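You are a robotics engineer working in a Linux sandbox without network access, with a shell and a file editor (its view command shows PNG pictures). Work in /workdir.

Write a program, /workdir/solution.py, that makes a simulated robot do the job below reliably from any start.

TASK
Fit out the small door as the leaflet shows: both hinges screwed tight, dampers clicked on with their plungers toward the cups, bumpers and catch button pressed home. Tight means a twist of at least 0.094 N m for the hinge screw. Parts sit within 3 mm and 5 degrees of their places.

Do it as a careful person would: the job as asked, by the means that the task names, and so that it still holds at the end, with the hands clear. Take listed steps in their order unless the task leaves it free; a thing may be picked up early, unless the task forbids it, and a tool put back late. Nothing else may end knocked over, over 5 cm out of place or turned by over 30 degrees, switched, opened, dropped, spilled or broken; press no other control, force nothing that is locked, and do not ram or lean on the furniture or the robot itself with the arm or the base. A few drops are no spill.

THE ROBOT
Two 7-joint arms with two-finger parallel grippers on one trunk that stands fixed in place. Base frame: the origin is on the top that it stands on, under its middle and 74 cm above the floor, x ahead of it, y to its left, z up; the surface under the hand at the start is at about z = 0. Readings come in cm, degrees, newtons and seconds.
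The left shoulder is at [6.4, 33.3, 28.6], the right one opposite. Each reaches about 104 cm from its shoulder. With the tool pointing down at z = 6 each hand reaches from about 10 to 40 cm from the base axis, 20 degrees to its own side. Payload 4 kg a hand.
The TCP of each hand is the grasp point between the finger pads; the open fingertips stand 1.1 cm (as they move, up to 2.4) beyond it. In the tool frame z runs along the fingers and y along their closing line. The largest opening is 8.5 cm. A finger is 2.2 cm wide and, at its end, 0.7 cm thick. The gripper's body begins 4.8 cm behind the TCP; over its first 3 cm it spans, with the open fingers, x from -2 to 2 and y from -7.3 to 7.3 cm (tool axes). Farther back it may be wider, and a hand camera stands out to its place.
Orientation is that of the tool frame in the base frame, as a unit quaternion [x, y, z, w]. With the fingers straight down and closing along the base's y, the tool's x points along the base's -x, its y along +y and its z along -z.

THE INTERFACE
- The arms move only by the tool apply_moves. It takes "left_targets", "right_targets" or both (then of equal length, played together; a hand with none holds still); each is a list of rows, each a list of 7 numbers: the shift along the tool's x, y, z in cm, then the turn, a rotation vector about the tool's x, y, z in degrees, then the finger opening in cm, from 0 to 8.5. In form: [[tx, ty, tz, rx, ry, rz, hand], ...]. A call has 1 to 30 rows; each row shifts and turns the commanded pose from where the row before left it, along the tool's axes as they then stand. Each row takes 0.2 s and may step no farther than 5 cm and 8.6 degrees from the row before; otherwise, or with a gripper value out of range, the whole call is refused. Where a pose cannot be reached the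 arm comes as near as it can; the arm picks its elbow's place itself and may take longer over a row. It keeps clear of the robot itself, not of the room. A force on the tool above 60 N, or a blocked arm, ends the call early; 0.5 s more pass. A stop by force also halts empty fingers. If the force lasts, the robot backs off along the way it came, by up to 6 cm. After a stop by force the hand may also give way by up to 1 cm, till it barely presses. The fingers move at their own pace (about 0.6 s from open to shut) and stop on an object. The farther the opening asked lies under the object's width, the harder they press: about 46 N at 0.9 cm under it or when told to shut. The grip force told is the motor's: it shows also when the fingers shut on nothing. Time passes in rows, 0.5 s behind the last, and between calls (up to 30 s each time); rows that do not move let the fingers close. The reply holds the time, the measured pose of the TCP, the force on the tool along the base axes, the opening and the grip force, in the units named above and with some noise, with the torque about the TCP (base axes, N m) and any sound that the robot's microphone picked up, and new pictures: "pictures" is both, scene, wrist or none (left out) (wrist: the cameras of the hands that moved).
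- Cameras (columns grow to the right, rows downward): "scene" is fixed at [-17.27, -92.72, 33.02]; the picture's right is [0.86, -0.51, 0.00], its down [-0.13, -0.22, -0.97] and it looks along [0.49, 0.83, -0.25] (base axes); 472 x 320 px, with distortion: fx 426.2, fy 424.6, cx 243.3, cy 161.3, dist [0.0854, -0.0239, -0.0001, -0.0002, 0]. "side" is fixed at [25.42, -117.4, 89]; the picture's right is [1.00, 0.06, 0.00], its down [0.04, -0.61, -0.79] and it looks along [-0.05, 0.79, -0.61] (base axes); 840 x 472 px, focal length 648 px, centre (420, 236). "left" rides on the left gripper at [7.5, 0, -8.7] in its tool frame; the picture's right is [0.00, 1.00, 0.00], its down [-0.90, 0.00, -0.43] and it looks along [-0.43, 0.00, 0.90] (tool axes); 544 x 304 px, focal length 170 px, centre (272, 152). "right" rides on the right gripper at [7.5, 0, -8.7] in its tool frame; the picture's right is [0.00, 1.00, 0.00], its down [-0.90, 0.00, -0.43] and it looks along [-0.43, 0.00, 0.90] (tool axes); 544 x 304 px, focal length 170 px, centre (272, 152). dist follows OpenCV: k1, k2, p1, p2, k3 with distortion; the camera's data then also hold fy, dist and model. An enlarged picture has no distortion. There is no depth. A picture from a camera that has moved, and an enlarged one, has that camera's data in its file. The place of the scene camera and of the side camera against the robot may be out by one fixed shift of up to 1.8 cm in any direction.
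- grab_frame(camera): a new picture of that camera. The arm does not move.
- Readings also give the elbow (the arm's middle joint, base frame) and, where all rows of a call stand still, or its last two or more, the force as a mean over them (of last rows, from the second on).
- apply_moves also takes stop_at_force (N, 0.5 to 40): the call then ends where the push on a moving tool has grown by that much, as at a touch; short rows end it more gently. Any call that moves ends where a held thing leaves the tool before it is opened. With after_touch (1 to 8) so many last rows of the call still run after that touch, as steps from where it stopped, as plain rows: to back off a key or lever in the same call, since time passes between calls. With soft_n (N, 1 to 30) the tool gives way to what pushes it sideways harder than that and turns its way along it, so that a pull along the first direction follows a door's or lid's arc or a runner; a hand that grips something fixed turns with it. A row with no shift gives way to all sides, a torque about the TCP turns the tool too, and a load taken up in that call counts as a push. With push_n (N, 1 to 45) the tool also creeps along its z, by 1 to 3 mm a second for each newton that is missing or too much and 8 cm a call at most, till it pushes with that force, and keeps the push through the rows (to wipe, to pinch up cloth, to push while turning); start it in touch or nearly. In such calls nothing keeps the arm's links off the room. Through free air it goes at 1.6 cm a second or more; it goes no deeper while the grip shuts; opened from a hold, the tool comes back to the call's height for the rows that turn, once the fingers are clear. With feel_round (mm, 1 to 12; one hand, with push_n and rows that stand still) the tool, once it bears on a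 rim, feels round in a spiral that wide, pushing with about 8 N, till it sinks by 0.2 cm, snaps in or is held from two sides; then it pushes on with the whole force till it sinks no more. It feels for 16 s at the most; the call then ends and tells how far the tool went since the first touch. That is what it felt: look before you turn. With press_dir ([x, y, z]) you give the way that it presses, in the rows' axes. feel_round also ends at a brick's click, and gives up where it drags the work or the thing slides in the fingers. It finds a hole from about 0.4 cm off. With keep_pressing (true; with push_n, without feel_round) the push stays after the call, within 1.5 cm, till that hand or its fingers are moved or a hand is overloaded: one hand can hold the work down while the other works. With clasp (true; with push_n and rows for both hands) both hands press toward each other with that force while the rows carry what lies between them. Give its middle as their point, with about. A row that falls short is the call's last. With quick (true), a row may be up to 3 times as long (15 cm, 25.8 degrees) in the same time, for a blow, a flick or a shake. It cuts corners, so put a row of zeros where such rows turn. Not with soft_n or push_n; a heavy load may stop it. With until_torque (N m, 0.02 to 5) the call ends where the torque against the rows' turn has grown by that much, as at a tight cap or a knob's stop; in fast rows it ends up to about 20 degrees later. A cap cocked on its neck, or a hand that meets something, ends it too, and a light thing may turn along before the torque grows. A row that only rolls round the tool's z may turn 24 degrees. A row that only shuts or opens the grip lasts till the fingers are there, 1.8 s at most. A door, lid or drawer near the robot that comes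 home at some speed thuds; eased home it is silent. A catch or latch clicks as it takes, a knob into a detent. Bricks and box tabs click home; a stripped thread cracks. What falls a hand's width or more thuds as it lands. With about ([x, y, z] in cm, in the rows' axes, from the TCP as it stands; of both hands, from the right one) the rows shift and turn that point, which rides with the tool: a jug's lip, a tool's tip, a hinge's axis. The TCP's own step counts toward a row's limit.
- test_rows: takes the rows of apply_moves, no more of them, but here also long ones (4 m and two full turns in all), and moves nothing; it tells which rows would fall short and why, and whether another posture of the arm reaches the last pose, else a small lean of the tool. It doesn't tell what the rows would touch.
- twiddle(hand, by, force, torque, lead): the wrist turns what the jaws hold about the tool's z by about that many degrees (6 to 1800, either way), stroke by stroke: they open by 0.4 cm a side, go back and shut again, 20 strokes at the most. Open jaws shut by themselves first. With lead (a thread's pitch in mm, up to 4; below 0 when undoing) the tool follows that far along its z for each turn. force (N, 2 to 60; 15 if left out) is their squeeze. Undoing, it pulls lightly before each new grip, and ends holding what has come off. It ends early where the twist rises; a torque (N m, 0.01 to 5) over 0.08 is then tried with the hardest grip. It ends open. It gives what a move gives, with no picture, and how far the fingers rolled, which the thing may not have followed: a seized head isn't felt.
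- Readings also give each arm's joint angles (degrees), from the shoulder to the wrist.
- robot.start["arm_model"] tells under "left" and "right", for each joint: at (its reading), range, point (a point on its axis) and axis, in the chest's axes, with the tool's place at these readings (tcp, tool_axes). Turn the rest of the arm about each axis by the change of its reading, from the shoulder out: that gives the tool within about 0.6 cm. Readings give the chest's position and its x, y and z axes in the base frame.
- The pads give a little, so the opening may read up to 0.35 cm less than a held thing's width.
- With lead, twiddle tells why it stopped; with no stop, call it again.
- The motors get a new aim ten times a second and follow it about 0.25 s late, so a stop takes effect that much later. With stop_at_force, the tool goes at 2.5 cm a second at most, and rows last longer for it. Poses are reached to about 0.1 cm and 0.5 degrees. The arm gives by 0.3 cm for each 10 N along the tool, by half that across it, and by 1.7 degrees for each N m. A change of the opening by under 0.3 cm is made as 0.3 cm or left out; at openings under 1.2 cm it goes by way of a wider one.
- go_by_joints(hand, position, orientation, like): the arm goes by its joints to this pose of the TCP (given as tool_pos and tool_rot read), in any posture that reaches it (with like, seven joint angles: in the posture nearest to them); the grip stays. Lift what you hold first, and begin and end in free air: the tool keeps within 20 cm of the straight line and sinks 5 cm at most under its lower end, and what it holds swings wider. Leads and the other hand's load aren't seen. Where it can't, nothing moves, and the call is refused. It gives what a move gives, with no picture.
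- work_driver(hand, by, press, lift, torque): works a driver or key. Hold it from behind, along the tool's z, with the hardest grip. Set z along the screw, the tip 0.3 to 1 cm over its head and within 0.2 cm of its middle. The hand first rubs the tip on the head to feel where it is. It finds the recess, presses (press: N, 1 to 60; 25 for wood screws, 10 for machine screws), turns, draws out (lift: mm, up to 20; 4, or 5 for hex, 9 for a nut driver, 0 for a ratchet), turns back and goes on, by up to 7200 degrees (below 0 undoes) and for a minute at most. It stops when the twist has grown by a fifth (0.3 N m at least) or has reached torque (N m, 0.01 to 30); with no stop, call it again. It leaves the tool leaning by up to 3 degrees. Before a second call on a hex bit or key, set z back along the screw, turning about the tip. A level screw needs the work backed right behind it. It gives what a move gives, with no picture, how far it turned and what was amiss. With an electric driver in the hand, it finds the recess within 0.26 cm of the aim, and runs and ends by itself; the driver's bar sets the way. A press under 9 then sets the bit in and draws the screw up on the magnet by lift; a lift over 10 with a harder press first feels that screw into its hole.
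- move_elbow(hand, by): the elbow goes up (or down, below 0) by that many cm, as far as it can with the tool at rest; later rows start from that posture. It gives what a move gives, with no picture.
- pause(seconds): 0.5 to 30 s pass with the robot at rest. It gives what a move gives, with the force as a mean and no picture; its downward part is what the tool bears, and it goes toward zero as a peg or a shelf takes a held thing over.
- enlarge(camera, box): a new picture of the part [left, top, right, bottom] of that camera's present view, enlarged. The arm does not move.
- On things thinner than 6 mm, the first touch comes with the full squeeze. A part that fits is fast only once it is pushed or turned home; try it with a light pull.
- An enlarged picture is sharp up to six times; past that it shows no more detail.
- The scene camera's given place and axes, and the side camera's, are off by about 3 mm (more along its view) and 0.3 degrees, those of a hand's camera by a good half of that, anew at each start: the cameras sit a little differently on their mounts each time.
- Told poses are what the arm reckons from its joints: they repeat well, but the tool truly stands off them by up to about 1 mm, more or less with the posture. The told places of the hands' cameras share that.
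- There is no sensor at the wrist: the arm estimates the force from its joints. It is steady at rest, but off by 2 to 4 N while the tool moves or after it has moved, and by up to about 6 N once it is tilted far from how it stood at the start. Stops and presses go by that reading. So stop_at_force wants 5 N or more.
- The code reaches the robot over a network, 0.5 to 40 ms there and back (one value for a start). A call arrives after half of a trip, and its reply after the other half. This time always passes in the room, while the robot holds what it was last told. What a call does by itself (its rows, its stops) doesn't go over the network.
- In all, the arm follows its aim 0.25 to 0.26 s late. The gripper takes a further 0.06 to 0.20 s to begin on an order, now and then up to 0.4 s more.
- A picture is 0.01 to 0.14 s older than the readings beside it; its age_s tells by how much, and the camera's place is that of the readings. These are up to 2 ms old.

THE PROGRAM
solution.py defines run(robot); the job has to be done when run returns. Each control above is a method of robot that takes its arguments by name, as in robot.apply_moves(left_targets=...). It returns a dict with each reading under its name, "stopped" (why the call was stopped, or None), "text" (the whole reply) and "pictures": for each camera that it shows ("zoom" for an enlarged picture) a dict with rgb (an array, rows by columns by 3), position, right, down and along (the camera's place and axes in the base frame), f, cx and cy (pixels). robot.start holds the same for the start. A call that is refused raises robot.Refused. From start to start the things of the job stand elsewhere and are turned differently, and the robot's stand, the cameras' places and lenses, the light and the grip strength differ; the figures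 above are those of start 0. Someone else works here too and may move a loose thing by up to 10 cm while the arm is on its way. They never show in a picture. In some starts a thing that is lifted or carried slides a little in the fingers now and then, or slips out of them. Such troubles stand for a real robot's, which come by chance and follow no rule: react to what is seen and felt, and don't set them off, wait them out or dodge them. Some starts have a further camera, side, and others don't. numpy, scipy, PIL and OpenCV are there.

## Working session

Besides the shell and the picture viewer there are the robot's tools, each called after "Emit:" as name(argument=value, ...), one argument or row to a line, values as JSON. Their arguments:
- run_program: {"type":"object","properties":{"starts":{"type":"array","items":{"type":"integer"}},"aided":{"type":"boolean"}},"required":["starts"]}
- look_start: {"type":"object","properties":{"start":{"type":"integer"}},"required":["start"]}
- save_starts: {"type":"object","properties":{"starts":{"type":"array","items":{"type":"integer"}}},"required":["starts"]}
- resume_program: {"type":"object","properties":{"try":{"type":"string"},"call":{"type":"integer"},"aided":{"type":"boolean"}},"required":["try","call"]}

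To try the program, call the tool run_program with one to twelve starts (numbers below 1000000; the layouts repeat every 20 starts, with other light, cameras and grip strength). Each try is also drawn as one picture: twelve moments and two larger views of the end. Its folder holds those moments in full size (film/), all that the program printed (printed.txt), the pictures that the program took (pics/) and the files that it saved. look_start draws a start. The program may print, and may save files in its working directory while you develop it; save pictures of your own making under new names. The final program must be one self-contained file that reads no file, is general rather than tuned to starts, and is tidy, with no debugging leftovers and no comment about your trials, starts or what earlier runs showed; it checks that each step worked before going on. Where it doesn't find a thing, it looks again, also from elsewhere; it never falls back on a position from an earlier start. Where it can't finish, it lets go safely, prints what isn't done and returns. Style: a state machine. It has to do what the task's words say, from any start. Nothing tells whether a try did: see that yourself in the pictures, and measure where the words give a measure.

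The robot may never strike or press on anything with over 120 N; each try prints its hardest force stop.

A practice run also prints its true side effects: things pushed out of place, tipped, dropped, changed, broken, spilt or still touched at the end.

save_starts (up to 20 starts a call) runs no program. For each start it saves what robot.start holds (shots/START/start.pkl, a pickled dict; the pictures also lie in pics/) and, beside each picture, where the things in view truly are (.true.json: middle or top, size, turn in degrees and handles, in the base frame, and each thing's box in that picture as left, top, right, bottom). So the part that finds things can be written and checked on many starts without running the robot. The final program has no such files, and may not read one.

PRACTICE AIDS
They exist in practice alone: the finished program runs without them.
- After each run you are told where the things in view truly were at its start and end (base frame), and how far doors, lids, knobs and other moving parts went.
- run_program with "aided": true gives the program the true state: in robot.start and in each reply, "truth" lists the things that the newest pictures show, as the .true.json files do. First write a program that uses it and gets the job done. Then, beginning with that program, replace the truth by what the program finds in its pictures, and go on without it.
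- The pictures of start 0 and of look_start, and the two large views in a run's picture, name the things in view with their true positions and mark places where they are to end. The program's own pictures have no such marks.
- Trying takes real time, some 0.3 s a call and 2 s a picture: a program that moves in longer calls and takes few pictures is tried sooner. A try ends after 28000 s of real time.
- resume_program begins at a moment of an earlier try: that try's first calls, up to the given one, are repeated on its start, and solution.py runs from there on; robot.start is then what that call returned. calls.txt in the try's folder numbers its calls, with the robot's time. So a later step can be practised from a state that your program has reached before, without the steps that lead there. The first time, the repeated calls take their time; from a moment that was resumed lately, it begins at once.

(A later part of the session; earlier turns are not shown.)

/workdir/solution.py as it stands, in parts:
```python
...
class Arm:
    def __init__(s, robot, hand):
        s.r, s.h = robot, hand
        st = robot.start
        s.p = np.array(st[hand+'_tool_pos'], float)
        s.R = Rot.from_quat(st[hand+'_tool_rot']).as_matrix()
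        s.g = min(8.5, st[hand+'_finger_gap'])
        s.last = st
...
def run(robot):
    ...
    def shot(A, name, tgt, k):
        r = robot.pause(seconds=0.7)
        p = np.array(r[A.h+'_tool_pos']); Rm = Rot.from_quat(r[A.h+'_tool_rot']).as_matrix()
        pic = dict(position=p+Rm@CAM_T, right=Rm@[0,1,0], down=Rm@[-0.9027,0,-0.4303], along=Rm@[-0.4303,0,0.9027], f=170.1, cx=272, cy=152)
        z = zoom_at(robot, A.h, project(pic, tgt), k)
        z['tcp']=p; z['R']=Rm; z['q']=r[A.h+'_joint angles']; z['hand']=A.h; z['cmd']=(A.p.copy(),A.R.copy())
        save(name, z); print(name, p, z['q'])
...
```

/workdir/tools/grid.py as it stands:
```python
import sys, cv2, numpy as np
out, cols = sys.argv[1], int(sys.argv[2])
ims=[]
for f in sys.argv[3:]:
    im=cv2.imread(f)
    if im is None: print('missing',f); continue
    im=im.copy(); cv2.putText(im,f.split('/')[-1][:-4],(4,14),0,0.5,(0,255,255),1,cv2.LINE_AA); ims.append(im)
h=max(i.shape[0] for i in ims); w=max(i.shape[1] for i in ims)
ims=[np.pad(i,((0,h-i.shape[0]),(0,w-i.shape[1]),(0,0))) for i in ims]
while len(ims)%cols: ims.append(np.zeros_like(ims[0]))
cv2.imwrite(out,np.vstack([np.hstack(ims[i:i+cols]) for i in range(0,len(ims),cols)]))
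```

View /workdir/view/a.png

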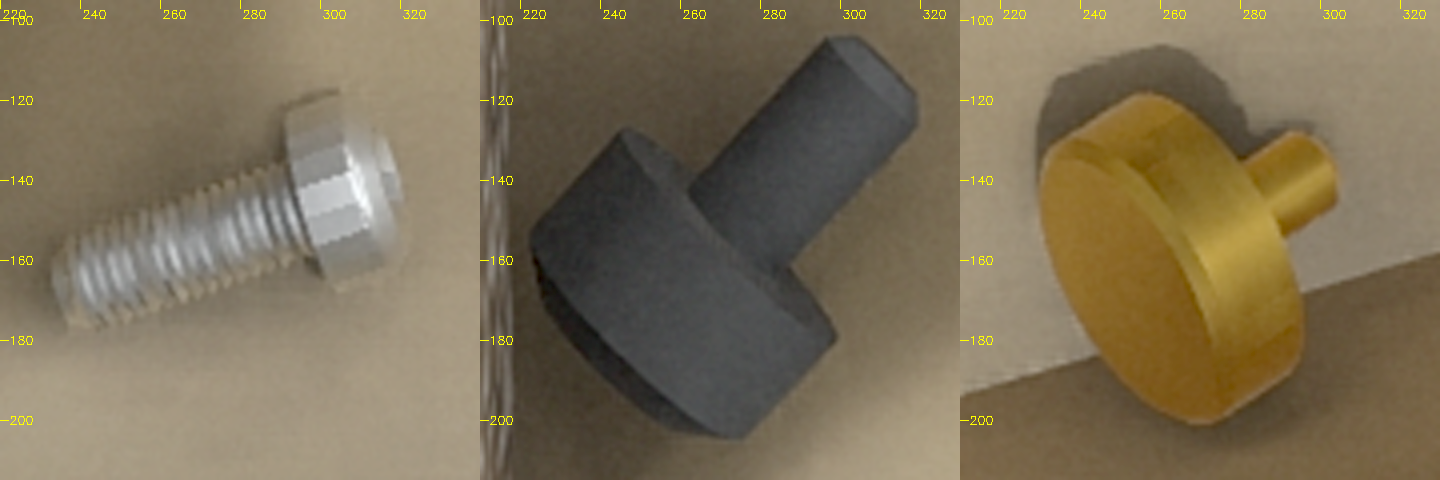

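```bash
cd /workdir; mkdir -p src; cat > src/a_core.py <<'E'
"""Fits out the small door: hinges, screws, dampers, bumpers and catch button.

Lengths are in cm, angles in degrees and forces in N, all in the base frame unless said otherwise.
"""
import cv2
import numpy as np
from scipy import ndimage
from scipy.optimize import least_squares, minimize
from scipy.spatial.transform import Rotation

# ----------------------------------------------------------------------------- geometry

UP = np.array([0.0, 0.0, 1.0])
DOWN = np.diag([-1.0, 1.0, -1.0])      # fingers straight down, closing along y


def unit(v):
    v = np.asarray(v, float)
    return v / max(np.linalg.norm(v), 1e-9)


def turn(axis, degrees):
    """The matrix of a turn about a unit axis."""
    x, y, z = axis
    k = np.array([[0.0, -z, y], [z, 0.0, -x], [-y, x, 0.0]])
    a = np.radians(degrees)
    return np.eye(3) + np.sin(a) * k + (1.0 - np.cos(a)) * (k @ k)


def rot_x(degrees):
    return turn((1.0, 0.0, 0.0), degrees)


def rot_y(degrees):
    return turn((0.0, 1.0, 0.0), degrees)


def rot_z(degrees):
    return turn((0.0, 0.0, 1.0), degrees)


def from_vector(v):
    return turn(unit(v), np.linalg.norm(v))


def to_vector(rot):
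    return np.degrees(cv2.Rodrigues(np.ascontiguousarray(rot))[0].ravel())


def swing(a, b):
    """The rotation vector of the shortest turn that takes direction a to b."""
    c = np.cross(a, b)
    return unit(c) * np.degrees(np.arctan2(np.linalg.norm(c), np.dot(a, b)))


def wrap(degrees):
    return (degrees + 180.0) % 360.0 - 180.0


def heading(v):
    return float(np.degrees(np.arctan2(v[1], v[0])))


def level(degrees):
    """The level unit vector with this heading."""
    return rot_z(degrees)[:, 0]


def aim(yaw, pitch=0.0):
    """A tool orientation: the camera looks toward yaw, the fingers lean that way by pitch."""
    return rot_z(yaw) @ rot_y(-pitch) @ DOWN


class Pose:
    """A place and an orientation."""

    def __init__(self, pos, rot=np.eye(3)):
        self.pos, self.rot = np.array(pos, float), np.array(rot, float)

    def __matmul__(self, other):
        return Pose(self.at(other.pos), self.rot @ other.rot)

    def inverse(self):
        return Pose(-self.rot.T @ self.pos, self.rot.T)

    def at(self, local):
        return np.asarray(local, float) @ self.rot.T + self.pos

    def local(self, points):
        return (np.asarray(points, float) - self.pos) @ self.rot

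    def shifted(self, shift):
        return Pose(self.pos + shift, self.rot)

    def raised(self, height):
        return self.shifted(height * UP)

    def backed(self, distance):
        return self.shifted(-distance * self.rot[:, 2])

    @property
    def yaw(self):
        return heading(self.rot[:, 0])


def between(a, b, extra_turns=0, stride=4.0, twist=7.5):
    """Tool poses from a (left out) to b: place, lean and yaw each change evenly."""
    def lean_and_yaw(rot):
        lean = swing(-UP, rot[:, 2])
        return lean, heading(-(from_vector(-lean) @ rot)[:, 0])

    (lean_a, yaw_a), (lean_b, yaw_b) = lean_and_yaw(a.rot), lean_and_yaw(b.rot)
    yaw = wrap(yaw_b - yaw_a) + 360.0 * extra_turns
    angle = np.hypot(yaw, np.linalg.norm(lean_b - lean_a)) + 0.3 * np.linalg.norm(lean_b - lean_a)
    angle += abs(yaw) * 0.1 * min(1.0, np.linalg.norm(lean_b - lean_a) / 30.0)
    count = int(np.ceil(max(np.linalg.norm(b.pos - a.pos) / stride, angle / twist, 1e-6)))
    return [Pose(a.pos + s * (b.pos - a.pos),
                 from_vector(lean_a + s * (lean_b - lean_a)) @ aim(yaw_a + s * yaw))
            for s in np.arange(1, count + 1) / count]


class Failed(Exception):
    """A step did not work."""
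E
cat > src/b_arm.py <<'E'


# ----------------------------------------------------------------------------- arms

class Kinematics:
    """The joints of one arm, to foresee what it can reach and which way its wrist must roll."""

    def __init__(self, model, chest):
        self.rest = np.array(model["at"])
        self.low, self.high = np.array(model["range"]).T
        self.points = chest.at(model["point"])
        self.axes = np.array([unit(chest.rot @ a) for a in model["axis"]])
        axes = Rotation.from_matrix(np.array(model["tool_axes"]).T).as_matrix()
        self.tool = chest @ Pose(model["tcp"], axes)
        self.shoulder = np.r_[self.points[0, :2], self.points[1, 2]]
        self.wrist_length = np.linalg.norm(self.points[5] - self.tool.pos)
        self.sense = -np.sign(self.axes[0, 2])

    def forward(self, joints):
        """The tool's pose and the Jacobian (cm and degrees, per degree)."""
        rot, shift = np.eye(3), np.zeros(3)
        points, axes = np.empty((7, 3)), np.empty((7, 3))
        for i in range(7):
            points[i], axes[i] = rot @ self.points[i] + shift, rot @ self.axes[i]
            rot = rot @ turn(self.axes[i], joints[i] - self.rest[i])
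            shift = points[i] - rot @ self.points[i]
        tool = Pose(shift, rot) @ self.tool
        return tool, np.vstack([np.radians(np.cross(axes, tool.pos - points)).T, axes.T])

    def follow(self, joints, poses, rounds=3):
        """The joints after tracking poses with the elbow up, and the least room to a limit."""
        joints, room = np.array(joints, float), np.inf
        for pose in poses:
            for _ in range(rounds):
                tool, jac = self.forward(joints)
                error = np.r_[pose.pos - tool.pos, to_vector(pose.rot @ tool.rot.T)]
                inverse = jac.T @ np.linalg.inv(jac @ jac.T + 1e-3 * np.eye(6))
                pull = -0.1 * np.clip(joints - np.clip(joints, self.low + 35, self.high - 35), -60, 60)
                pull[3] = 0.0
                pull[2] -= 0.06 * joints[2]
                step = inverse @ error + pull - inverse @ (jac @ pull)
                joints += step * min(1.0, 25.0 / np.abs(step).max())
            miss = np.linalg.norm(error[:3])
            room = min(room, np.min(joints - self.low), np.min(self.high - joints), 50.0 - 100.0 * miss)
        return joints, room

    def solve(self, pose):
        """An elbow-up posture for a pose, and its least room to a joint's limit."""
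        wrist = pose.pos - self.wrist_length * pose.rot[:, 2] - self.shoulder
        seed = np.array([-self.sense * heading(wrist), 20.0, 0.0, 100.0, 0.0, 60.0, 0.0])
        start = self.forward(seed)[0]
        joints, _ = self.follow(seed, between(start, pose, stride=10.0, twist=25.0), rounds=2)
        joints[6] = wrap(joints[6])
        return self.follow(self.follow(joints, [pose], rounds=8)[0], [pose], rounds=2)

    def spans(self, pose, margin=0.0):
        """Whether the wrist is neither too near the shoulder nor too far from it."""
        wrist = pose.pos - self.wrist_length * pose.rot[:, 2] - self.shoulder
        return 25.5 + margin < np.linalg.norm(wrist) < 71.0 - margin and np.linalg.norm(wrist[:2]) > 17.0


class Arm:
    """One arm with its newest readings."""

    def __init__(self, robot, name):
        self.robot, self.name = robot, name
        start = robot.start
        chest = Pose(start["chest position"], np.array(start["chest axes"]).T)
        self.kin = Kinematics(start["arm_model"][name], chest)
        self.reply = start
        self.opening = 8.5

    def reading(self, key):
        return np.array(self.reply[f"{self.name}_{key}"], float)

    @property
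    def pose(self):
        return Pose(self.reading("tool_pos"), Rotation.from_quat(self.reading("tool_rot")).as_matrix())

    @property
    def gap(self):
        return float(self.reading("finger_gap"))

    @property
    def force(self):
        return self.reading("ft_force")

    @property
    def joints(self):
        return self.reading("joint angles")

    def heard(self, word):
        return word in self.reply["text"].lower()

    def rows(self, poses):
        rows, last = [], self.pose
        for pose in poses:
            step = last.inverse() @ pose
            rows.append([*map(float, step.pos), *map(float, to_vector(step.rot)), self.opening])
            last = pose
        return rows

    def play(self, rows, **options):
        """Plays rows; tells why they were stopped, or None."""
        for i in range(0, len(rows), 30):
            self.reply = self.robot.apply_moves(**{f"{self.name}_targets": rows[i:i + 30]}, **options)
            if self.reply["stopped"]:
                break
        return self.reply["stopped"]

    def hold_still(self, count=1, **options):
        return self.play([[0.0] * 6 + [self.opening]] * count, **options)

    def rest(self, seconds=0.5):
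        self.reply = self.robot.pause(seconds=seconds)

    def grip(self, opening):
        self.opening = float(opening)
        self.hold_still(3)
        return self.gap

    def off(self, pose):
        """How far the tool is from a pose, as distance and angle."""
        step = self.pose.inverse() @ pose
        return np.linalg.norm(step.pos), np.linalg.norm(to_vector(step.rot))

    def line(self, pose, stride=4.0, twist=7.5, **options):
        return self.play(self.rows(between(self.pose, pose, 0, stride, twist)), **options)

    def settle(self, pose, within=0.03):
        """Takes out what is left of the error at a pose in free air."""
        for _ in range(3):
            distance, angle = self.off(pose)
            if distance < within and angle < 8.0 * within:
                break
            self.line(pose)

    def route(self, goals):
        """Poses through the goals, with the wrist rolling the way that its limit allows."""
        poses, last, joints = [], self.pose, self.joints
        for goal in goals:
            options = []
            for extra in (0, -1, 1):
                leg = between(last, goal, extra)
                if len(leg) < 64:
                    end, _ = self.kin.follow(joints, leg[2::3] + leg[-1:])
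                    options.append((max(abs(end[6]), 160.0) + 0.1 * len(leg), extra, leg, end))
                    if abs(end[6]) < 160.0:
                        break
            _, _, leg, joints = min(options, key=lambda option: option[:2])
            poses, last = poses + leg, goal
        return poses
E
cat > tools/dbg.py <<'E'


import pickle, time
np.set_printoptions(precision=2, suppress=True, linewidth=160)
def save(name, pic):
    cv2.imwrite(name+'.png', pic['rgb'][..., ::-1]); pickle.dump(pic, open(name+'.pkl', 'wb'))
def fixed_zoom(robot, cam, P, k, name):
    pic = robot.start['pictures'].get(cam) or robot.grab_frame(camera=cam)['pictures'][cam]
    H, W = pic['rgb'].shape[:2]
    d = np.asarray(P, float) - pic['position']; z = d @ pic['along']
    u, v = pic['cx'] + pic['f']*(d @ pic['right'])/z, pic['cy'] + pic['f']*(d @ pic['down'])/z
    w, h = W/k, H/k
    l = float(np.clip(u-w/2, 0, W-w)); t = float(np.clip(v-h/2, 0, H-h))
    save(name, robot.enlarge(camera=cam, box=[l, t, l+w, t+h])['pictures']['zoom'])
def go(A, *goals, **kw):
    s = A.play(A.rows(A.route(goals)), **kw)
    d, a = A.off(goals[-1])
    if s or d > 0.5 or a > 2: print('  !', A.name, s, round(d,2), round(a,1), A.joints)
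    else: A.settle(goals[-1])
E
cat > tools/e3.py <<'E'

def run(robot):
    L, R = Arm(robot, 'left'), Arm(robot, 'right')
    for A in (L,R):
        t=time.time(); print(A.kin.solve(A.pose), A.joints, time.time()-t)
    c = np.array([28,-62,14.])
    cam = robot.start['pictures']['scene']['position']; h = heading(c-cam)
    go(R, Pose([30,-62,28],aim(0)), Pose(c, aim(h-90)))
    print(R.joints, R.kin.solve(R.pose), R.pose.pos, R.pose.rot)
    R.grip(2.0)
    fixed_zoom(robot,'scene',c+[0,0,13],1.3,'side_all'); fixed_zoom(robot,'scene',c+[0,0,3],3.5,'side_z')
    go(R, Pose(c, aim(h-180))); print(R.joints, R.kin.solve(R.pose), R.pose.pos, R.pose.rot)
    fixed_zoom(robot,'scene',c+[0,0,13],1.3,'front_all')
    for g in (0,2,4.5,8.5):
        print(R.grip(g), R.reply['t']); fixed_zoom(robot,'scene',c+[0,0,3],3.5,f'front_{int(g)}')
    print(R.reply['text'])
    go(L, Pose([30,10,25],aim(0)))
    for yaw in (-90,-60,-120,-30):
        P=Pose([30,0,10],aim(yaw,65)); go(L,P); print(yaw, L.joints, L.kin.solve(P), L.reading('elbow'))
    print(robot.test_rows(left_targets=L.rows([Pose([15,-36,3],aim(-90))])))
    print(robot.test_rows(left_targets=L.rows([Pose([10,30,3],aim(-90))]))['text'])
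E
cat src/a_core.py src/b_arm.py tools/dbg.py tools/e3.py > solution.py
```

```text
(no output)
```

Emit:
run_program(
  starts=[0],
)

```text
start 0: the program ran to its end; ended at 50 s after 38 calls; force stops 0; side effects: none; picture: runs/005_start0/film.png
truly, at the start (base frame, cm): small door middle [30.7, -7.3, 1.0], turned 90.0 degrees; soft-close hinge middle [37.8, 22.1, 2.4], turned -90.0 degrees; soft-close hinge middle [37.8, 13.7, 2.4], turned -90.0 degrees; clip-on damper middle [27.8, 22.1, 3.7], turned -90.0 degrees; clip-on damper middle [27.8, 13.7, 3.7], turned -90.0 degrees; hinge screw middle [23.5, -31.5, 2.3], turned -90.0 degrees; hinge screw middle [21.0, -51.3, 0.3], turned 180.0 degrees; hinge screw middle [16.1, -40.6, 0.3], turned 175.0 degrees; hinge screw middle [17.2, -44.6, 0.3], turned 119.0 degrees; push-in bumper middle [28.1, -47.3, 0.6], turned 173.0 degrees; push-in bumper middle [26.9, -28.1, 0.6], turned -40.0 degrees; catch button middle [28.8, -42.5, 2.3], turned -90.0 degrees; electric cross screwdriver middle [42.9, -37.7, 15.9], turned -104.0 degrees; cross screwdriver middle [41.0, -46.0, 10.1], turned -104.0 degrees; way bar (green end pushed in: it drives in; red: o middle [42.4, -37.5, 10.8], slid to 0.5 (shut -0.5, open 0.5); electric cross screwdriver shaft middle [43.0, -37.6, 5.5], turned to 0.0 degrees (shut 0.0, open 360.0)
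truly, at the end (base frame, cm): small door middle [30.7, -7.3, 1.0], turned 90.0 degrees; soft-close hinge middle [37.8, 22.1, 2.4], turned -90.0 degrees; soft-close hinge middle [37.8, 13.7, 2.4], turned -90.0 degrees; clip-on damper middle [27.8, 22.1, 3.7], turned -90.0 degrees; clip-on damper middle [27.8, 13.7, 3.7], turned -90.0 degrees; hinge screw middle [23.5, -31.5, 2.3], turned -90.0 degrees; hinge screw middle [21.0, -51.3, 0.3], turned 180.0 degrees; hinge screw middle [16.1, -40.6, 0.3], turned 175.0 degrees; hinge screw middle [17.2, -44.6, 0.3], turned 119.0 degrees; push-in bumper middle [28.1, -47.3, 0.6], turned 173.0 degrees; catch button middle [28.8, -42.5, 2.3], turned -90.0 degrees; hinge board middle [34.2, 17.9, 1.7], turned -90.0 degrees; cross screwdriver middle [41.0, -46.0, 10.1], turned -104.0 degrees; tool block middle [42.0, -41.7, 3.5], turned -104.0 degrees; screw board middle [26.0, -37.5, 1.1], turned -90.0 degrees; way bar (green end pushed in: it drives in; red: o middle [42.4, -37.5, 10.8], slid to 0.5 (shut -0.5, open 0.5)
truly, parts that move: way bar (green end pushed in: it drives in; red: o slides from -5 (shut) to 5 (open) mm: 5 at the start, 5 to 5 on the way, 5 at the end; electric cross screwdriver shaft turns from 0 (shut) to 360 (open) degrees: 0 at the start, 0 to 0 on the way, 0 at the end
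 20.8  -3.9 116.4   2.3  42.7  84.9] (array([-62.69,  21.4 , -12.76, 116.13,   7.14,  42.91,  80.01]), np.float64(28.874691486173603)) [ 27.96 -61.98  13.99] [[ 0.82  0.57 -0.  ]
 [ 0.57 -0.82 -0.01]
 [-0.    0.01 -1.  ]]
0.0 19.7
2.01 21.1
4.49 22.7
8.48 24.3
t: 24.3
left_tool_pos: [45.27, -8.16, 27.28]
left_tool_rot: [0.0, 1.0, 0.0, 0.0]
left_ft_force: [-0.2, 0.0, -0.1]
left_mean force: [-0.11, -0.03, -0.06]
left_wrist_torque: [-0.02, -0.04, 0.0]
left_finger_gap: 8.52
left_grasp_force: 0.1
left_joint angles: [50.6, 37.5, 9.2, 59.5, -5.6, 83.4, 137.4]
left_elbow: [22.71, 13.49, 61.9]
right_tool_pos: [27.95, -61.99, 13.99]
right_tool_rot: [0.957, 0.291, -0.001, 0.003]
right_ft_force: [-0.9, 0.7, -0.8]
right_mean force: [-0.87, 0.74, -0.74]
right_wrist_torque: [-0.08, -0.02, 0.01]
right_finger_gap: 8.48
right_grasp_force: 0.1
right_joint angles: [-55.8, 20.8, -3.8, 116.4, 2.3, 42.7, 84.5]
right_elbow: [13.9, -45.61, 67.9]
right joints allow a turn about the tool's z of: [330.0, -160.0]
chest position: [-0.02, -0.0, 28.59]
chest axes: [[1.0, 0.0, 0.0], [0.0, 1.0, 0.0], [0.0, 0.0, 1.0]]
-90 [  17.2   54.5    7.4  143.9 -107.7   75.6   16.8] (array([   0.52,   56.2 ,  -14.36,  143.17, -111.99,   58.4 ,   23.78]), np.float64(1.8331553700527081)) [38.88 23.4  52.9 ]
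  ! left None 0.08 28.1 [   3.2   55.8  -12.1  144.9 -115.2   61.6   24.8]
-60 [   3.2   55.8  -12.1  144.9 -115.2   61.6   24.8] (array([  13.32,   91.69,  -46.48,  163.6 ,   10.1 , -113.23, -113.55]), np.float64(-18.60106018233256)) [40.71 31.6  52.31]
-120 [  4.1  54.  -11.9 116.9 -63.9  60.1 -13.9] (array([  6.54,  53.43,  -8.66, 116.9 , -65.23,  62.2 , -13.19]), np.float64(28.098733098140357)) [39.89 31.1  53.41]
  ! left None 0.04 54.5 [  -2.    44.   -40.4  145.  -155.7   30.1   33.8]
-30 [  -2.    44.   -40.4  145.  -155.7   30.1   33.8] (array([100.8 ,  61.71,  13.96, 153.9 , 133.06,  75.27, -37.65]), np.float64(-8.903538893971557)) [34.89 34.7  59.09]
{'stopped': None, 'text': "left hand would fall short: row 1 (row 1: the arm would meet the robot's body; short by 7.9 cm and 10.0 degrees; no clear posture reaches the last pose from here)", 'left hand would fall short': "row 1 (row 1: the arm would meet the robot's body; short by 7.9 cm and 10.0 degrees; no clear posture reaches the last pose from here)", 'pictures': {}}
left hand would fall short: row 1 (row 1: joint 4, 5 at its end (1 is at the shoulder); short by 35.8 cm and 45.0 degrees; no clear posture reaches the last pose from here)
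```

```bash
cd /workdir/runs/005_start0; head -12 printed.txt; python3 ../../tools/grid.py ../../view/a.png 3 side_all.png front_all.png side_z.png front_0.png front_2.png front_8.png; python3 - <<'E'
import cv2,numpy as np,pickle
im=cv2.imread('../../view/a.png'); cv2.imwrite('../../view/a.png',((im/255.)**0.7*255).astype(np.uint8))
for n in ('side_all','side_z'):
    p=pickle.load(open(n+'.pkl','rb')); d=np.array([28,-62,14.])-p['position']; z=d@p['along']
    print(n,p['f']/z, p['cx']+p['f']*(d@p['right'])/z, p['cy']+p['f']*(d@p['down'])/z)
E
```

```text
(array([ 38.44,  38.82, -16.75,  58.65,  10.47,  83.84, 127.24]), np.float64(33.16066860998943)) [ 50.6  37.5   9.2  59.5  -5.6  83.4 137.4] 0.006562232971191406
(array([  -2.65,   14.7 ,   20.15,   99.88,   -5.59,   66.44, -155.56]), np.float64(19.439757969318208)) [  24.    19.9   57.3  100.7  -18.    69.2 -141.7] 0.006524085998535156
[  -6.6   33.    66.8  117.8  -38.1   54.4 -141.9] (array([-75.61,  24.  , -29.97, 115.4 ,  16.75,  44.65, 159.96]), np.float64(15.037343889688742)) [ 28.05 -61.98  14.02] [[-0.56  0.83  0.  ]
 [ 0.83  0.56 -0.  ]
 [-0.    0.   -1.  ]]
[-55.9  20.8  -3.9 116.4   2.3  42.7  84.9] (array([-62.69,  21.4 , -12.76, 116.13,   7.14,  42.91,  80.01]), np.float64(28.874691486173603)) [ 27.96 -61.98  13.99] [[ 0.82  0.57 -0.  ]
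 [ 0.57 -0.82 -0.01]
 [-0.    0.01 -1.  ]]
0.0 19.7
2.01 21.1
4.49 22.7
8.48 24.3
side_all 10.533277219072197 421.4423756416618 271.12414438221396
side_z 28.25626526592666 337.7023144913789 240.29849246499924
```

View /workdir/view/a.png

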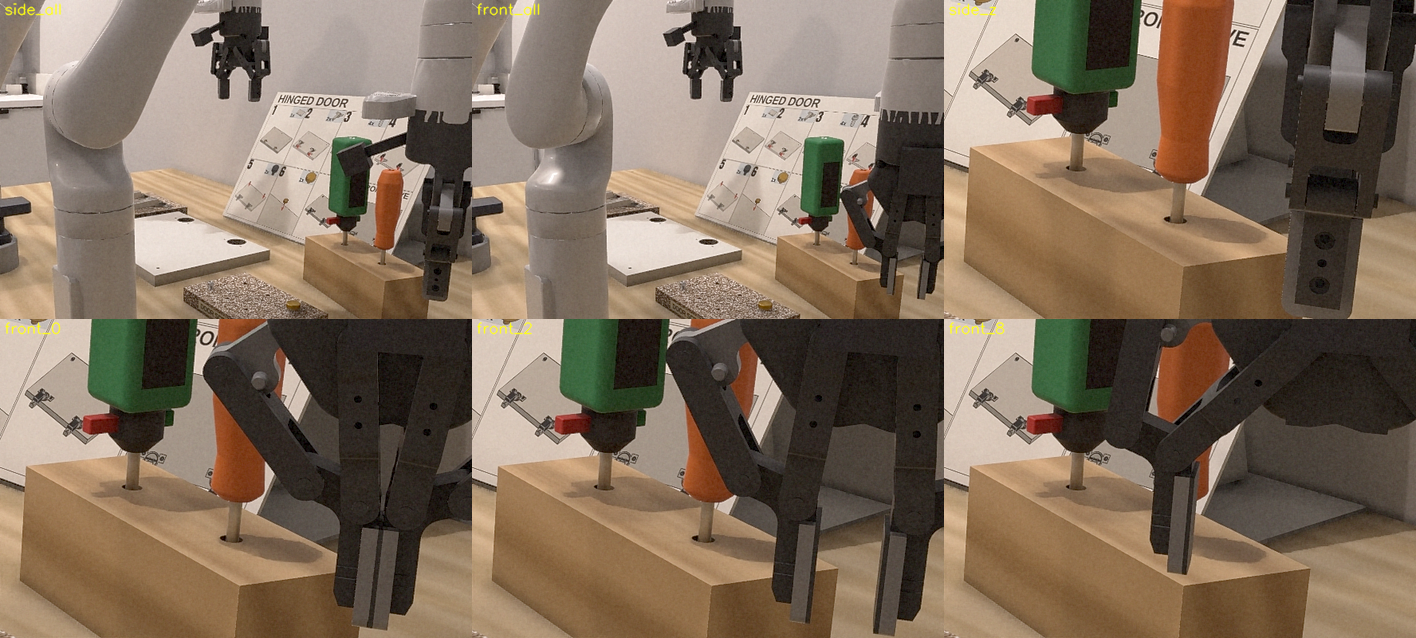

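```bash
cd /workdir; cat > src/c_eye.py <<'E'


# ----------------------------------------------------------------------------- the hand and its camera

CAMERA = Pose([7.5, 0.0, -8.7], np.array([[0.0, 1.0, 0.0], [-0.9027, 0.0, -0.4303], [-0.4303, 0.0, 0.9027]]).T)
PAD_HALF_WIDTH = 1.1


def fingertip(gap):
    """How far the fingertips stand beyond the TCP at an opening."""
    return 2.4 - 5.715 + np.sqrt(5.715 ** 2 - (gap / 2.0 - 0.55) ** 2)


def corners(xs, ys, zs):
    return np.array([[x, y, z] for x in xs for y in ys for z in zs], float)


def finger_blocks(gap):
    """The fingers and the gripper's body as convex blocks in the tool frame."""
    tip, half = fingertip(gap), gap / 2.0
    blocks = [corners((-2.0, 2.0), (-3.8, 3.8), (-4.8, -7.0))]
    for s in (-1.0, 1.0):
        blocks.append(corners((-1.1, 1.1), (s * half, s * (half + 0.75)), (tip, tip - 3.8)))
        blocks.append(corners((-0.8, 0.8), (s * (half + 0.7), s * (half + 1.5)), (tip - 0.55, tip - 4.0)))
        blocks.append(np.vstack([corners((-2.0, 2.0), (s * half, s * (half + 3.2)), (tip - 3.7, tip - 5.4)),
                                 corners((-2.0, 2.0), (s * 0.6, s * 7.2), (-7.0,))]))
    return blocks


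class View:
    """A picture of a hand's camera."""

    def __init__(self, picture, mount, gap):
        self.rgb = picture["rgb"]
        self.told = Pose(picture["position"], np.column_stack([picture[k] for k in ("right", "down", "along")]))
        self.camera = self.told @ mount
        self.tool = self.told @ CAMERA.inverse()
        self.f = picture["f"]
        self.centre = np.array([picture["cx"], picture["cy"]]) - 0.5
        self.gap = gap

    def pixels(self, points):
        local = self.camera.local(points)
        return self.centre + self.f * local[..., :2] / np.maximum(local[..., 2:], 1e-3)

    def rays(self, pixels):
        flat = (np.asarray(pixels, float) - self.centre) / self.f
        return np.concatenate([flat, np.ones(flat.shape[:-1] + (1,))], -1) @ self.camera.rot.T

    def on_plane(self, pixels, height):
        rays = self.rays(pixels)
        return self.camera.pos + rays * (height - self.camera.pos[2]) / rays[..., 2:]

    def scale(self, point):
        """Pixels to a cm at a point."""
        return self.f / self.camera.local(point)[2]

    def cover(self, blocks, grow=0):
        """Where convex blocks appear in the picture."""
        mask = np.zeros(self.rgb.shape[:2], np.uint8)
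        for block in blocks:
            hull = cv2.convexHull(np.clip(self.pixels(block) * 16, -3e5, 3e5).astype(np.int32))
            cv2.fillConvexPoly(mask, hull, 1, shift=4)
        return cv2.dilate(mask, disc(grow)) > 0 if grow else mask > 0

    def unhidden(self, margin=0.012):
        """Where the hand's own fingers are not in the way."""
        return ~self.cover([self.tool.at(b) for b in finger_blocks(self.gap)], int(margin * self.f))


def disc(radius):
    size = 2 * int(round(radius)) + 1
    return cv2.getStructuringElement(cv2.MORPH_ELLIPSE, (size, size))


class Plan:
    """A view laid onto a level plane: columns run along the base's x, rows along its y."""

    def __init__(self, view, height, centre, reach, step):
        self.view, self.height, self.step = view, height, step
        reach = np.broadcast_to(reach, 2)
        self.corner = np.asarray(centre, float)[:2] - reach
        columns, rows = (2 * reach / step).astype(int) + 1
        rot, offset = view.camera.rot, np.r_[self.corner, height] - view.camera.pos
        lens = np.array([[view.f, 0, view.centre[0]], [0, view.f, view.centre[1]], [0, 0, 1]])
        self.warp = lens @ np.column_stack([step * rot[0], step * rot[1], offset @ rot])
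        self.size = (int(columns), int(rows))
        self.rgb = self.lay(view.rgb.astype(np.float32), cv2.BORDER_REPLICATE)
        depth = np.add.outer(self.warp[2, 1] * np.arange(rows), self.warp[2, 0] * np.arange(columns))
        self.seen = (self.lay(view.unhidden().astype(np.float32)) > 0.99) & (depth + self.warp[2, 2] > 0)

    def lay(self, image, border=cv2.BORDER_CONSTANT):
        flags = cv2.INTER_LINEAR | cv2.WARP_INVERSE_MAP
        return cv2.warpPerspective(image, self.warp, self.size, flags=flags, borderMode=border)

    def point(self, column, row):
        return np.r_[self.corner + self.step * np.array([column, row]), self.height]


class Eye:
    """A hand's camera, with the error of its mount once that is known."""

    WIDTH, HEIGHT = 544, 304

    def __init__(self, arm):
        self.arm = arm
        self.focal = arm.robot.start["pictures"][arm.name]["f"]
        self.mount = Pose(np.zeros(3))

    @staticmethod
    def station(point, distance, rot, above=15.0):
        """The tool pose that sees a point from a distance, so many degrees above the picture's middle."""
        ray = rot @ CAMERA.rot @ rot_x(above)[:, 2]
        return Pose(np.asarray(point) - distance * ray - rot @ CAMERA.pos, rot)

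    def frame(self, pixel, zoom):
        size = np.array([self.WIDTH, self.HEIGHT], float)
        if zoom <= 1.0:
            picture = self.arm.robot.grab_frame(camera=self.arm.name)["pictures"][self.arm.name]
        else:
            low = np.clip(pixel - size / zoom / 2, 0, size - size / zoom)
            box = [float(v) for v in (*low, *(low + size / zoom))]
            picture = self.arm.robot.enlarge(camera=self.arm.name, box=box)["pictures"]["zoom"]
        return View(picture, self.mount, self.arm.gap)

    def look(self, points, margin=0.0):
        """A view enlarged to just hold some points and a margin round them."""
        local = (self.arm.pose @ CAMERA @ self.mount).local(np.atleast_2d(points))
        depth = np.maximum(local[:, 2:], 1.0)
        size = np.array([self.WIDTH, self.HEIGHT], float)
        pixels = size / 2 + self.focal * local[:, :2] / depth
        low = (pixels - self.focal * margin / depth).min(0)
        high = (pixels + self.focal * margin / depth).max(0)
        return self.frame((low + high) / 2, min(6.0, np.min(size / np.maximum(high - low, 1.0))))
E
cat > src/d_door.py <<'E'


# ----------------------------------------------------------------------------- the door

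DOOR_TOP = 1.9
DOOR_HALF = np.array([15.0, 11.3])
HINGE_SEATS = np.array([[-8.5, -8.1, 0.0], [8.5, -8.1, 0.0]])       # between each hinge's screw holes
SCREW_HOLES = np.array([[-10.9, -8.1, 0.0], [-6.1, -8.1, 0.0], [6.1, -8.1, 0.0], [10.9, -8.1, 0.0]])
BUMPER_HOLES = np.array([[-12.5, 9.3, 0.0], [12.5, 9.3, 0.0]])
BUTTON_HOLE = np.array([0.0, 9.3, 0.0])
DOOR_HOLES = np.vstack([SCREW_HOLES, BUMPER_HOLES, BUTTON_HOLE])
HOLE_RADIUS = 0.23


def grey(rgb):
    return np.asarray(rgb, np.float32).mean(2)


def find_holes(view, height, centre, reach):
    """Dark dots of a drilled hole's size on a plain light face."""
    plan = Plan(view, height, centre, reach, np.clip(0.7 / view.scale(np.r_[centre[:2], height]), 0.02, 0.06))
    light = grey(plan.rgb)
    radius = HOLE_RADIUS / plan.step
    ratio = light / np.maximum(cv2.morphologyEx(light, cv2.MORPH_CLOSE, disc(1.7 * radius)), 1.0)
    count, _, stats, centres = cv2.connectedComponentsWithStats(((ratio < 0.68) & plan.seen).astype(np.uint8))
    holes, half = [], int(2.2 * radius) + 1
    rows, columns = np.mgrid[-half:half + 1, -half:half + 1]
    for (_, _, width, tall, area), (column, row) in zip(stats[1:], centres[1:]):
        c, r = int(round(column)), int(round(row))
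        window = np.s_[max(r - half, 0):r + half + 1, max(c - half, 0):c + half + 1]
        if not 0.45 < area / (np.pi * radius ** 2) < 1.7 or max(width, tall) > 3.2 * radius \
                or ratio[window].shape != rows.shape or not plan.seen[window].all():
            continue
        away = np.hypot(columns + c - column, rows + r - row) / radius
        if np.percentile(ratio[window][(away > 1.6) & (away < 2.2)], 10) < 0.85:
            continue
        weight = np.clip((0.88 - ratio[window]) / 0.35, 0, 1) * (away < 1.6)
        holes.append(plan.point(c + (weight * columns).sum() / weight.sum(), r + (weight * rows).sum() / weight.sum()))
    return np.array(holes).reshape(-1, 3)


def fit_flat(model, seen):
    """The level pose that lays model points onto seen ones."""
    a, b = model - model.mean(0), seen - seen.mean(0)
    rot = rot_z(np.degrees(np.arctan2(np.sum(a[:, 0] * b[:, 1] - a[:, 1] * b[:, 0]), np.sum(a[:, :2] * b[:, :2]))))
    return Pose(seen.mean(0) - rot @ model.mean(0), rot)


def pair_up(expected, seen, within):
    """Indices of expected points and of the seen ones that lie near them."""
    if len(seen) == 0:
        return np.zeros(0, int), np.zeros(0, int)
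    apart = np.linalg.norm(expected[:, None, :2] - seen[None, :, :2], axis=2)
    found = np.nonzero(apart.min(1) < within)[0]
    return found, apart.argmin(1)[found]


def match_door(holes, least=5, within=0.4):
    """The door's pose from the pattern of its holes, or None."""
    best, best_score = None, least - 1.0
    spans = np.linalg.norm(holes[:, None] - holes[None], axis=2)
    for i in range(len(DOOR_HOLES)):
        for j in range(i):
            span = np.linalg.norm(DOOR_HOLES[i] - DOOR_HOLES[j])
            for pair in np.argwhere(np.abs(spans - span) < within) if span > 10 else ():
                guess = fit_flat(DOOR_HOLES[[i, j]], holes[pair])
                ours, theirs = pair_up(guess.at(DOOR_HOLES), holes, within)
                if len(ours) >= least and np.ptp(DOOR_HOLES[ours, 1]) > 1:
                    door = fit_flat(DOOR_HOLES[ours], holes[theirs])
                    score = len(ours) - np.linalg.norm(door.at(DOOR_HOLES[ours]) - holes[theirs], axis=1).mean()
                    if score > best_score:
                        best, best_score = door, score
    return best


def calibrate(views, door):
    """A camera's mount and the door's pose, from views of the door's holes out of several tool poses."""
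    sights = []
    for view in views:
        holes = find_holes(view, door.pos[2], door.pos, 19.0)
        ours, theirs = pair_up(door.at(DOOR_HOLES), holes, 0.9)
        if len(ours):
            sights.append((view, DOOR_HOLES[ours], view.pixels(holes[theirs])))
    if len(sights) < 3:
        raise Failed("too few views of the door's holes")

    def unpack(x):
        return Pose(x[:3], from_vector(x[3:6])), Pose(door.pos + x[6:9], rot_z(door.yaw + x[9]))

    def misses(x):
        mount, placed = unpack(x)
        out = [x[:3] / 0.2, x[3:6] / 0.25, x[8:9] / 0.15]
        for view, model, pixels in sights:
            view.camera = view.told @ mount
            out.append((view.on_plane(pixels, placed.pos[2]) - placed.at(model))[:, :2].ravel() / 0.015)
        return np.concatenate(out)

    fit = least_squares(misses, np.zeros(10), loss="soft_l1", f_scale=2.0)
    return (*unpack(fit.x), 0.015 * np.sqrt(np.mean(fit.fun[7:] ** 2)))
E
cat >> tools/dbg.py <<'E'
def truth(reply, name):
    t = reply.get('truth'); 
    if isinstance(t, dict): t = t.get('things', [x for v in t.values() if isinstance(v, dict) for x in v.get('things', [])])
    return [x for x in t if x['name'].startswith(name)]
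def keep(name, view):
    cv2.imwrite(name+'.png', view.rgb[..., ::-1]); pickle.dump(view.__dict__ | dict(told=(view.told.pos, view.told.rot), camera=(view.camera.pos, view.camera.rot), tool=(view.tool.pos, view.tool.rot)), open(name+'.pkl', 'wb'))
def say(A, tag):
    r = A.reply; extra = [l for l in r['text'].split('\n') if not any(l.startswith(k) for k in ('t:', 'chest', 'left_', 'right_', 'left joints', 'right joints', 'truth'))]
    print(tag, f"t={r['t']}", A.pose.pos, 'F', A.force, 'gap', A.gap, extra or '')
def calib(A, E, door, tag):
    views = []
    base = heading(door.pos - A.kin.shoulder)
    for k, (dy, pitch) in enumerate([(50, 0), (135, -25), (225, 0), (310, -10), (180, 25)]):
        go(A, E.station(door.pos, 29, aim(base + dy, pitch), 18)); A.rest()
        views.append(E.look(door.at(DOOR_HOLES), 1.0)); keep(f'{tag}{k}', views[-1])
    E.mount, d, rms = calibrate(views, door)
    print(tag, 'mount', E.mount.pos.round(3).tolist(), to_vector(E.mount.rot).round(3).tolist(), 'door', d.pos.round(3).tolist(), round(d.yaw, 3), 'rms', round(rms, 4))
    return d
E
cat > tools/e4.py <<'E'

def run(robot):
    L, R = Arm(robot, 'left'), Arm(robot, 'right'); EL, ER = Eye(L), Eye(R)
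    print(type(robot.start['truth']), str(robot.start['truth'])[:300])
    d = truth(robot.start, 'small door')[0]
    door = Pose(d['centre'][:2]+[1.9], rot_z(d['yaw']))
    go(R, R.pose.raised(6), Pose([28,-50,32], aim(-180)))
    go(L, L.pose.raised(5))
    dl = calib(L, EL, door, 'L')
    go(L, Pose([30,30,30], aim(90)))
    dr = calib(R, ER, door, 'R')
    go(R, Pose([28,-45,32], aim(-180)))
    for A,dd in ((R,dr),(L,dl)):
        A.grip(0.0)
        P = Pose(dd.pos+[0,0,3.4], aim(heading(dd.pos-A.kin.shoulder)+180))
        go(A, P.raised(26), P); say(A,'above')
        A.line(P.raised(-1.5), stride=0.1, stop_at_force=6); say(A,'touch'); A.rest(); say(A,'rest')
        A.line(P); A.line(P.raised(-0.7))
        A.line(P.raised(-1.5), stride=2, stop_at_force=6); say(A,'touch fast'); A.rest(); say(A,'rest')
        go(A, P.raised(26), Pose([28,A.kin.shoulder[1]*1.2,32], P.rot)); A.grip(8.5)
E
cat src/[a-d]_*.py tools/dbg.py tools/e4.py > solution.py
```

```text
(no output)
```

Emit:
run_program(
  starts=[17],
  aided=true,
)

```text
start 17: the program ran to its end; ended at 140 s after 108 calls; force stops 0; side effects: none; picture: runs/006_start17/film.png
truly, at the start (base frame, cm): small door middle [31.3, -9.5, 1.0], turned -93.0 degrees; soft-close hinge middle [36.6, 25.3, 2.4], turned -101.0 degrees; soft-close hinge middle [35.0, 17.0, 2.4], turned -101.0 degrees; clip-on damper middle [26.7, 27.1, 3.7], turned -101.0 degrees; clip-on damper middle [25.2, 18.9, 3.7], turned -101.0 degrees; hinge screw middle [16.7, -34.5, 0.3], turned -96.0 degrees; hinge screw middle [23.3, -37.3, 2.3], turned -91.0 degrees; hinge screw middle [23.2, -41.3, 2.3], turned -91.0 degrees; hinge screw middle [23.7, -51.5, 0.3], turned -149.0 degrees; push-in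 bumper middle [27.2, -29.9, 0.6], turned 97.0 degrees; push-in bumper middle [28.5, -39.3, 2.3], turned -91.0 degrees; catch button middle [28.5, -44.3, 2.3], turned -91.0 degrees; electric cross screwdriver middle [42.7, -35.7, 15.9], turned -86.0 degrees; cross screwdriver middle [43.4, -44.2, 10.1], turned -86.0 degrees; way bar (green end pushed in: it drives in; red: o middle [42.2, -35.7, 10.8], slid to 0.5 (shut -0.5, open 0.5); electric cross screwdriver shaft middle [42.8, -35.6, 5.5], turned to 0.0 degrees (shut 0.0, open 360.0)
truly, at the end (base frame, cm): small door middle [31.3, -9.5, 1.0], turned -93.0 degrees; soft-close hinge middle [36.6, 25.3, 2.4], turned -101.0 degrees; soft-close hinge middle [35.0, 17.0, 2.4], turned -101.0 degrees; clip-on damper middle [26.7, 27.1, 3.7], turned -101.0 degrees; clip-on damper middle [25.2, 18.9, 3.7], turned -101.0 degrees; hinge screw middle [16.7, -34.5, 0.3], turned -96.0 degrees; hinge screw middle [23.3, -37.3, 2.3], turned -91.0 degrees; hinge screw middle [23.2, -41.3, 2.3], turned -91.0 degrees; hinge screw middle [23.7, -51.5, 0.3], turned -149.0 degrees; push-in bumper middle [27.2, -29.9, 0.6], turned 97.0 degrees; push-in bumper middle [28.5, -39.3, 2.3], turned -91.0 degrees; catch button middle [28.5, -44.3, 2.3], turned -91.0 degrees; electric cross screwdriver middle [42.7, -35.7, 15.9], turned -86.0 degrees; cross screwdriver middle [43.4, -44.2, 10.1], turned -86.0 degrees; way bar (green end pushed in: it drives in; red: o middle [42.2, -35.7, 10.8], slid to 0.5 (shut -0.5, open 0.5); electric cross screwdriver shaft middle [42.8, -35.6, 5.5], turned to 0.0 degrees (shut 0.0, open 360.0)
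truly, parts that move: way bar (green end pushed in: it drives in; red: o slides from -5 (shut) to 5 (open) mm: 5 at the start, 5 to 5 on the way, 5 at the end; electric cross screwdriver shaft turns from 0 (shut) to 360 (open) degrees: 0 at the start, 0 to 0 on the way, 0 at the end
<class 'list'> [{'name': 'small door', 'centre': [31.3, -9.5, 1.0], 'size': [30.0, 22.6, 1.9], 'yaw': -93.0, 'tilt': 0, 'foot_top_z': [0.0, 1.9]}, {'name': 'soft-close hinge', 'centre': [36.6, 25.3, 2.4], 'size': [6.3, 8.9, 3.0], 'yaw': -101.0, 'tilt': 3, 'foot_top_z': [0.6, 4.1]}, {'name': 'soft-close hinge', 'ce
L mount [-0.112, -0.107, -0.29] [-0.072, -0.115, 0.196] door [31.296, -9.464, 1.848] -93.379 rms 0.016
R mount [0.039, 0.166, -0.014] [0.208, -0.021, -0.147] door [31.315, -9.551, 1.825] -93.094 rms 0.0101
above t=97.7 [31.33 -9.56  5.18] F [-0.8 -0.4  0.1] gap 0.0 
touch t=100.8 [31.28 -9.57  4.3 ] F [-0.1 -2.7  0.8] gap 0.0 ["stopped in row 13 (right hand): the force on the tool changed by as much as was asked; the commanded pose now lies on the row's line, as far along as the tool got"]
rest t=101.8 [31.28 -9.58  4.3 ] F [-0.2 -2.9  2.9] gap 0.0 
touch fast t=104.3 [31.32 -9.53  4.29] F [ 1.  -1.3  1.5] gap 0.0 ["stopped in row 1 (right hand): the force on the tool changed by as much as was asked; the commanded pose now lies on the row's line, as far along as the tool got"]
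rest t=105.4 [31.32 -9.53  4.29] F [ 0.6 -1.6  5.9] gap 0.0 
above t=122.1 [31.36 -9.5   5.19] F [ 0.  -0.9  0.4] gap 0.0 
touch t=125.5 [31.32 -9.48  4.26] F [-0.4 -1.8  0.3] gap 0.0 ["stopped in row 14 (left hand): the force on the tool changed by as much as was asked; the commanded pose now lies on the row's line, as far along as the tool got"]
rest t=126.5 [31.32 -9.48  4.26] F [-0.4 -1.7  0.3] gap 0.0 
touch fast t=128.9 [31.34 -9.5   4.27] F [-0.5 -0.2 -0.3] gap 0.0 ["stopped in row 1 (left hand): the force on the tool changed by as much as was asked; the commanded pose now lies on the row's line, as far along as the tool got"]
rest t=130.0 [31.32 -9.49  4.27] F [-0.5 -0.2 -0.2] gap 0.0
```

```bash
cd /workdir; cat >> tools/dbg.py <<'E'
def hinge_truth(t):
    rot = rot_z(t['yaw']-90) @ rot_y(t['tilt'])
    return Pose(np.array(t['centre']) - rot @ [3.45,0,0.12], rot)
def near_truth(reply, name, P):
    return min(truth(reply, name), key=lambda t: np.linalg.norm(np.array(t['centre'])-P))
def tsay(robot, name):
    r = robot.grab_frame(camera='side')
    print('   truth', [(t['centre'], t['yaw'], t['tilt']) for t in truth(r, name)])
def setup17(robot):
    st = pickle.load(open('/workdir/shots/17/start.pkl','rb'))
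    for k in ('arm_model','chest position','chest axes'): robot.start.setdefault(k, st[k])
    for c in ('left','right'): robot.start['pictures'].setdefault(c, st['pictures'][c])
    L, R = Arm(robot, 'left'), Arm(robot, 'right'); EL, ER = Eye(L), Eye(R)
    EL.mount = Pose([-0.112, -0.107, -0.29], from_vector([-0.072, -0.115, 0.196]))
    ER.mount = Pose([0.039, 0.166, -0.014], from_vector([0.208, -0.021, -0.147]))
    return L, R, EL, ER, Pose([31.296, -9.464, 1.848], rot_z(-93.379)), Pose([31.315, -9.551, 1.825], rot_z(-93.094))
def local_door(E, door, pts, name=None):
    E.arm.rest(); v = E.look(door.at(pts), 1.5)
    if name: keep(name, v)
    h = find_holes(v, door.pos[2], door.at(pts).mean(0), 6.0)
    a, b = pair_up(door.at(pts), h, 0.6)
    print('   holes off', (h[b]-door.at(pts)[a])[:, :2].round(3).tolist())
    return door.shifted((h[b]-door.at(pts)[a]).mean(0)) if len(a) else door
E
cat > tools/e5.py <<'E'

def run(robot):
    L, R, EL, ER, dl, dr = setup17(robot)
    hs = [hinge_truth(t) for t in truth(robot.start, 'soft-close')]
    screws = [np.array(t['centre']) for t in truth(robot.start, 'hinge screw') if t['tilt'] == 0]
    go(R, R.pose.raised(6), Pose([28,-50,32], aim(-180)))
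    for k, h in enumerate(hs):
        G = Pose([3.6, 0, 0.35+2.38], aim(0))     # camera on the cup's side
        L.opening = 3.5
        go(L, (h@G).raised(12), (h@G).raised(3)); L.rest(); keep(f'h{k}_hover', EL.look(h.at([[0,0,0],[5,0,1]]), 3))
        go(L, h@G); print(L.grip(0.5)); say(L,'gripped')
        L.line((h@G).backed(4), stride=0.5); say(L,'lifted')
        seat = dl @ Pose(HINGE_SEATS[k]+[0,0,0.25], rot_z(-90))
        go(L, (h@G).raised(8), (seat@G).raised(8), (seat@G).raised(2.0))
        L.rest(); keep(f'h{k}_over', EL.look(seat.at([[0,0,0],[2,0,2]]), 3))
        L.line((seat@G).raised(-0.2), stride=0.2, stop_at_force=8); say(L,'down'); print('   target', (seat@G).pos)
        if L.pose.pos[2] > (seat@G).pos[2]+0.4:
            L.hold_still(3, push_n=10, feel_round=4); say(L,'felt')
        keep(f'h{k}_in', EL.look(seat.at([[0,0,0],[2,0,0]]), 3))
        L.grip(3.0); L.line(L.pose.raised(3)); L.rest()
        keep(f'h{k}_free', EL.look(seat.at([[0,0,0],[2,0,0]]), 3)); tsay(robot,'soft')
        go(L, L.pose.raised(8))
    go(L, Pose([30,30,30], aim(90)))
    for k, s in enumerate(screws):
        P = Pose([s[0], s[1], 2.6+2.4], aim(-90))
        R.opening = 2.2
        go(R, P.raised(20), P.raised(3)); R.rest(); keep(f's{k}_hover', ER.look(s, 1.5))
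        go(R, P); print(R.grip(0.0)); R.line(P.raised(2.5), stride=0.5); say(R,'lifted')
        keep(f's{k}_held', ER.look(R.pose.at([0,0,2.8]), 1.5))
        hole = dr.at(SCREW_HOLES[2+k])
        Q = Pose(hole+[0,0,0.3+1.2+2.4], aim(dr.yaw+180*k))
        go(R, P.raised(8), Q.raised(6), Q.raised(0.4)); R.rest(); keep(f's{k}_over', ER.look(hole+[0,0,0.8], 1.5))
        R.line(Q.raised(-1.0), stride=0.1, stop_at_force=6); say(R,'down'); print('   tip at flange level', Q.pos)
        keep(f's{k}_in', ER.look(hole+[0,0,0.8], 1.5))
        if k == 1:
            R.hold_still(3, push_n=8, feel_round=3); say(R,'felt')
            R.reply = robot.twiddle(hand='right', by=360, force=20, lead=1.0); say(R,'twiddled')
        R.grip(1.8); R.line(R.pose.raised(3)); R.rest(); keep(f's{k}_free', ER.look(hole+[0,0,0.8], 1.5)); tsay(robot,'hinge screw')
        go(R, R.pose.raised(8))
E
cat src/[a-d]_*.py tools/dbg.py tools/e5.py > solution.py
```

```text
(no output)
```

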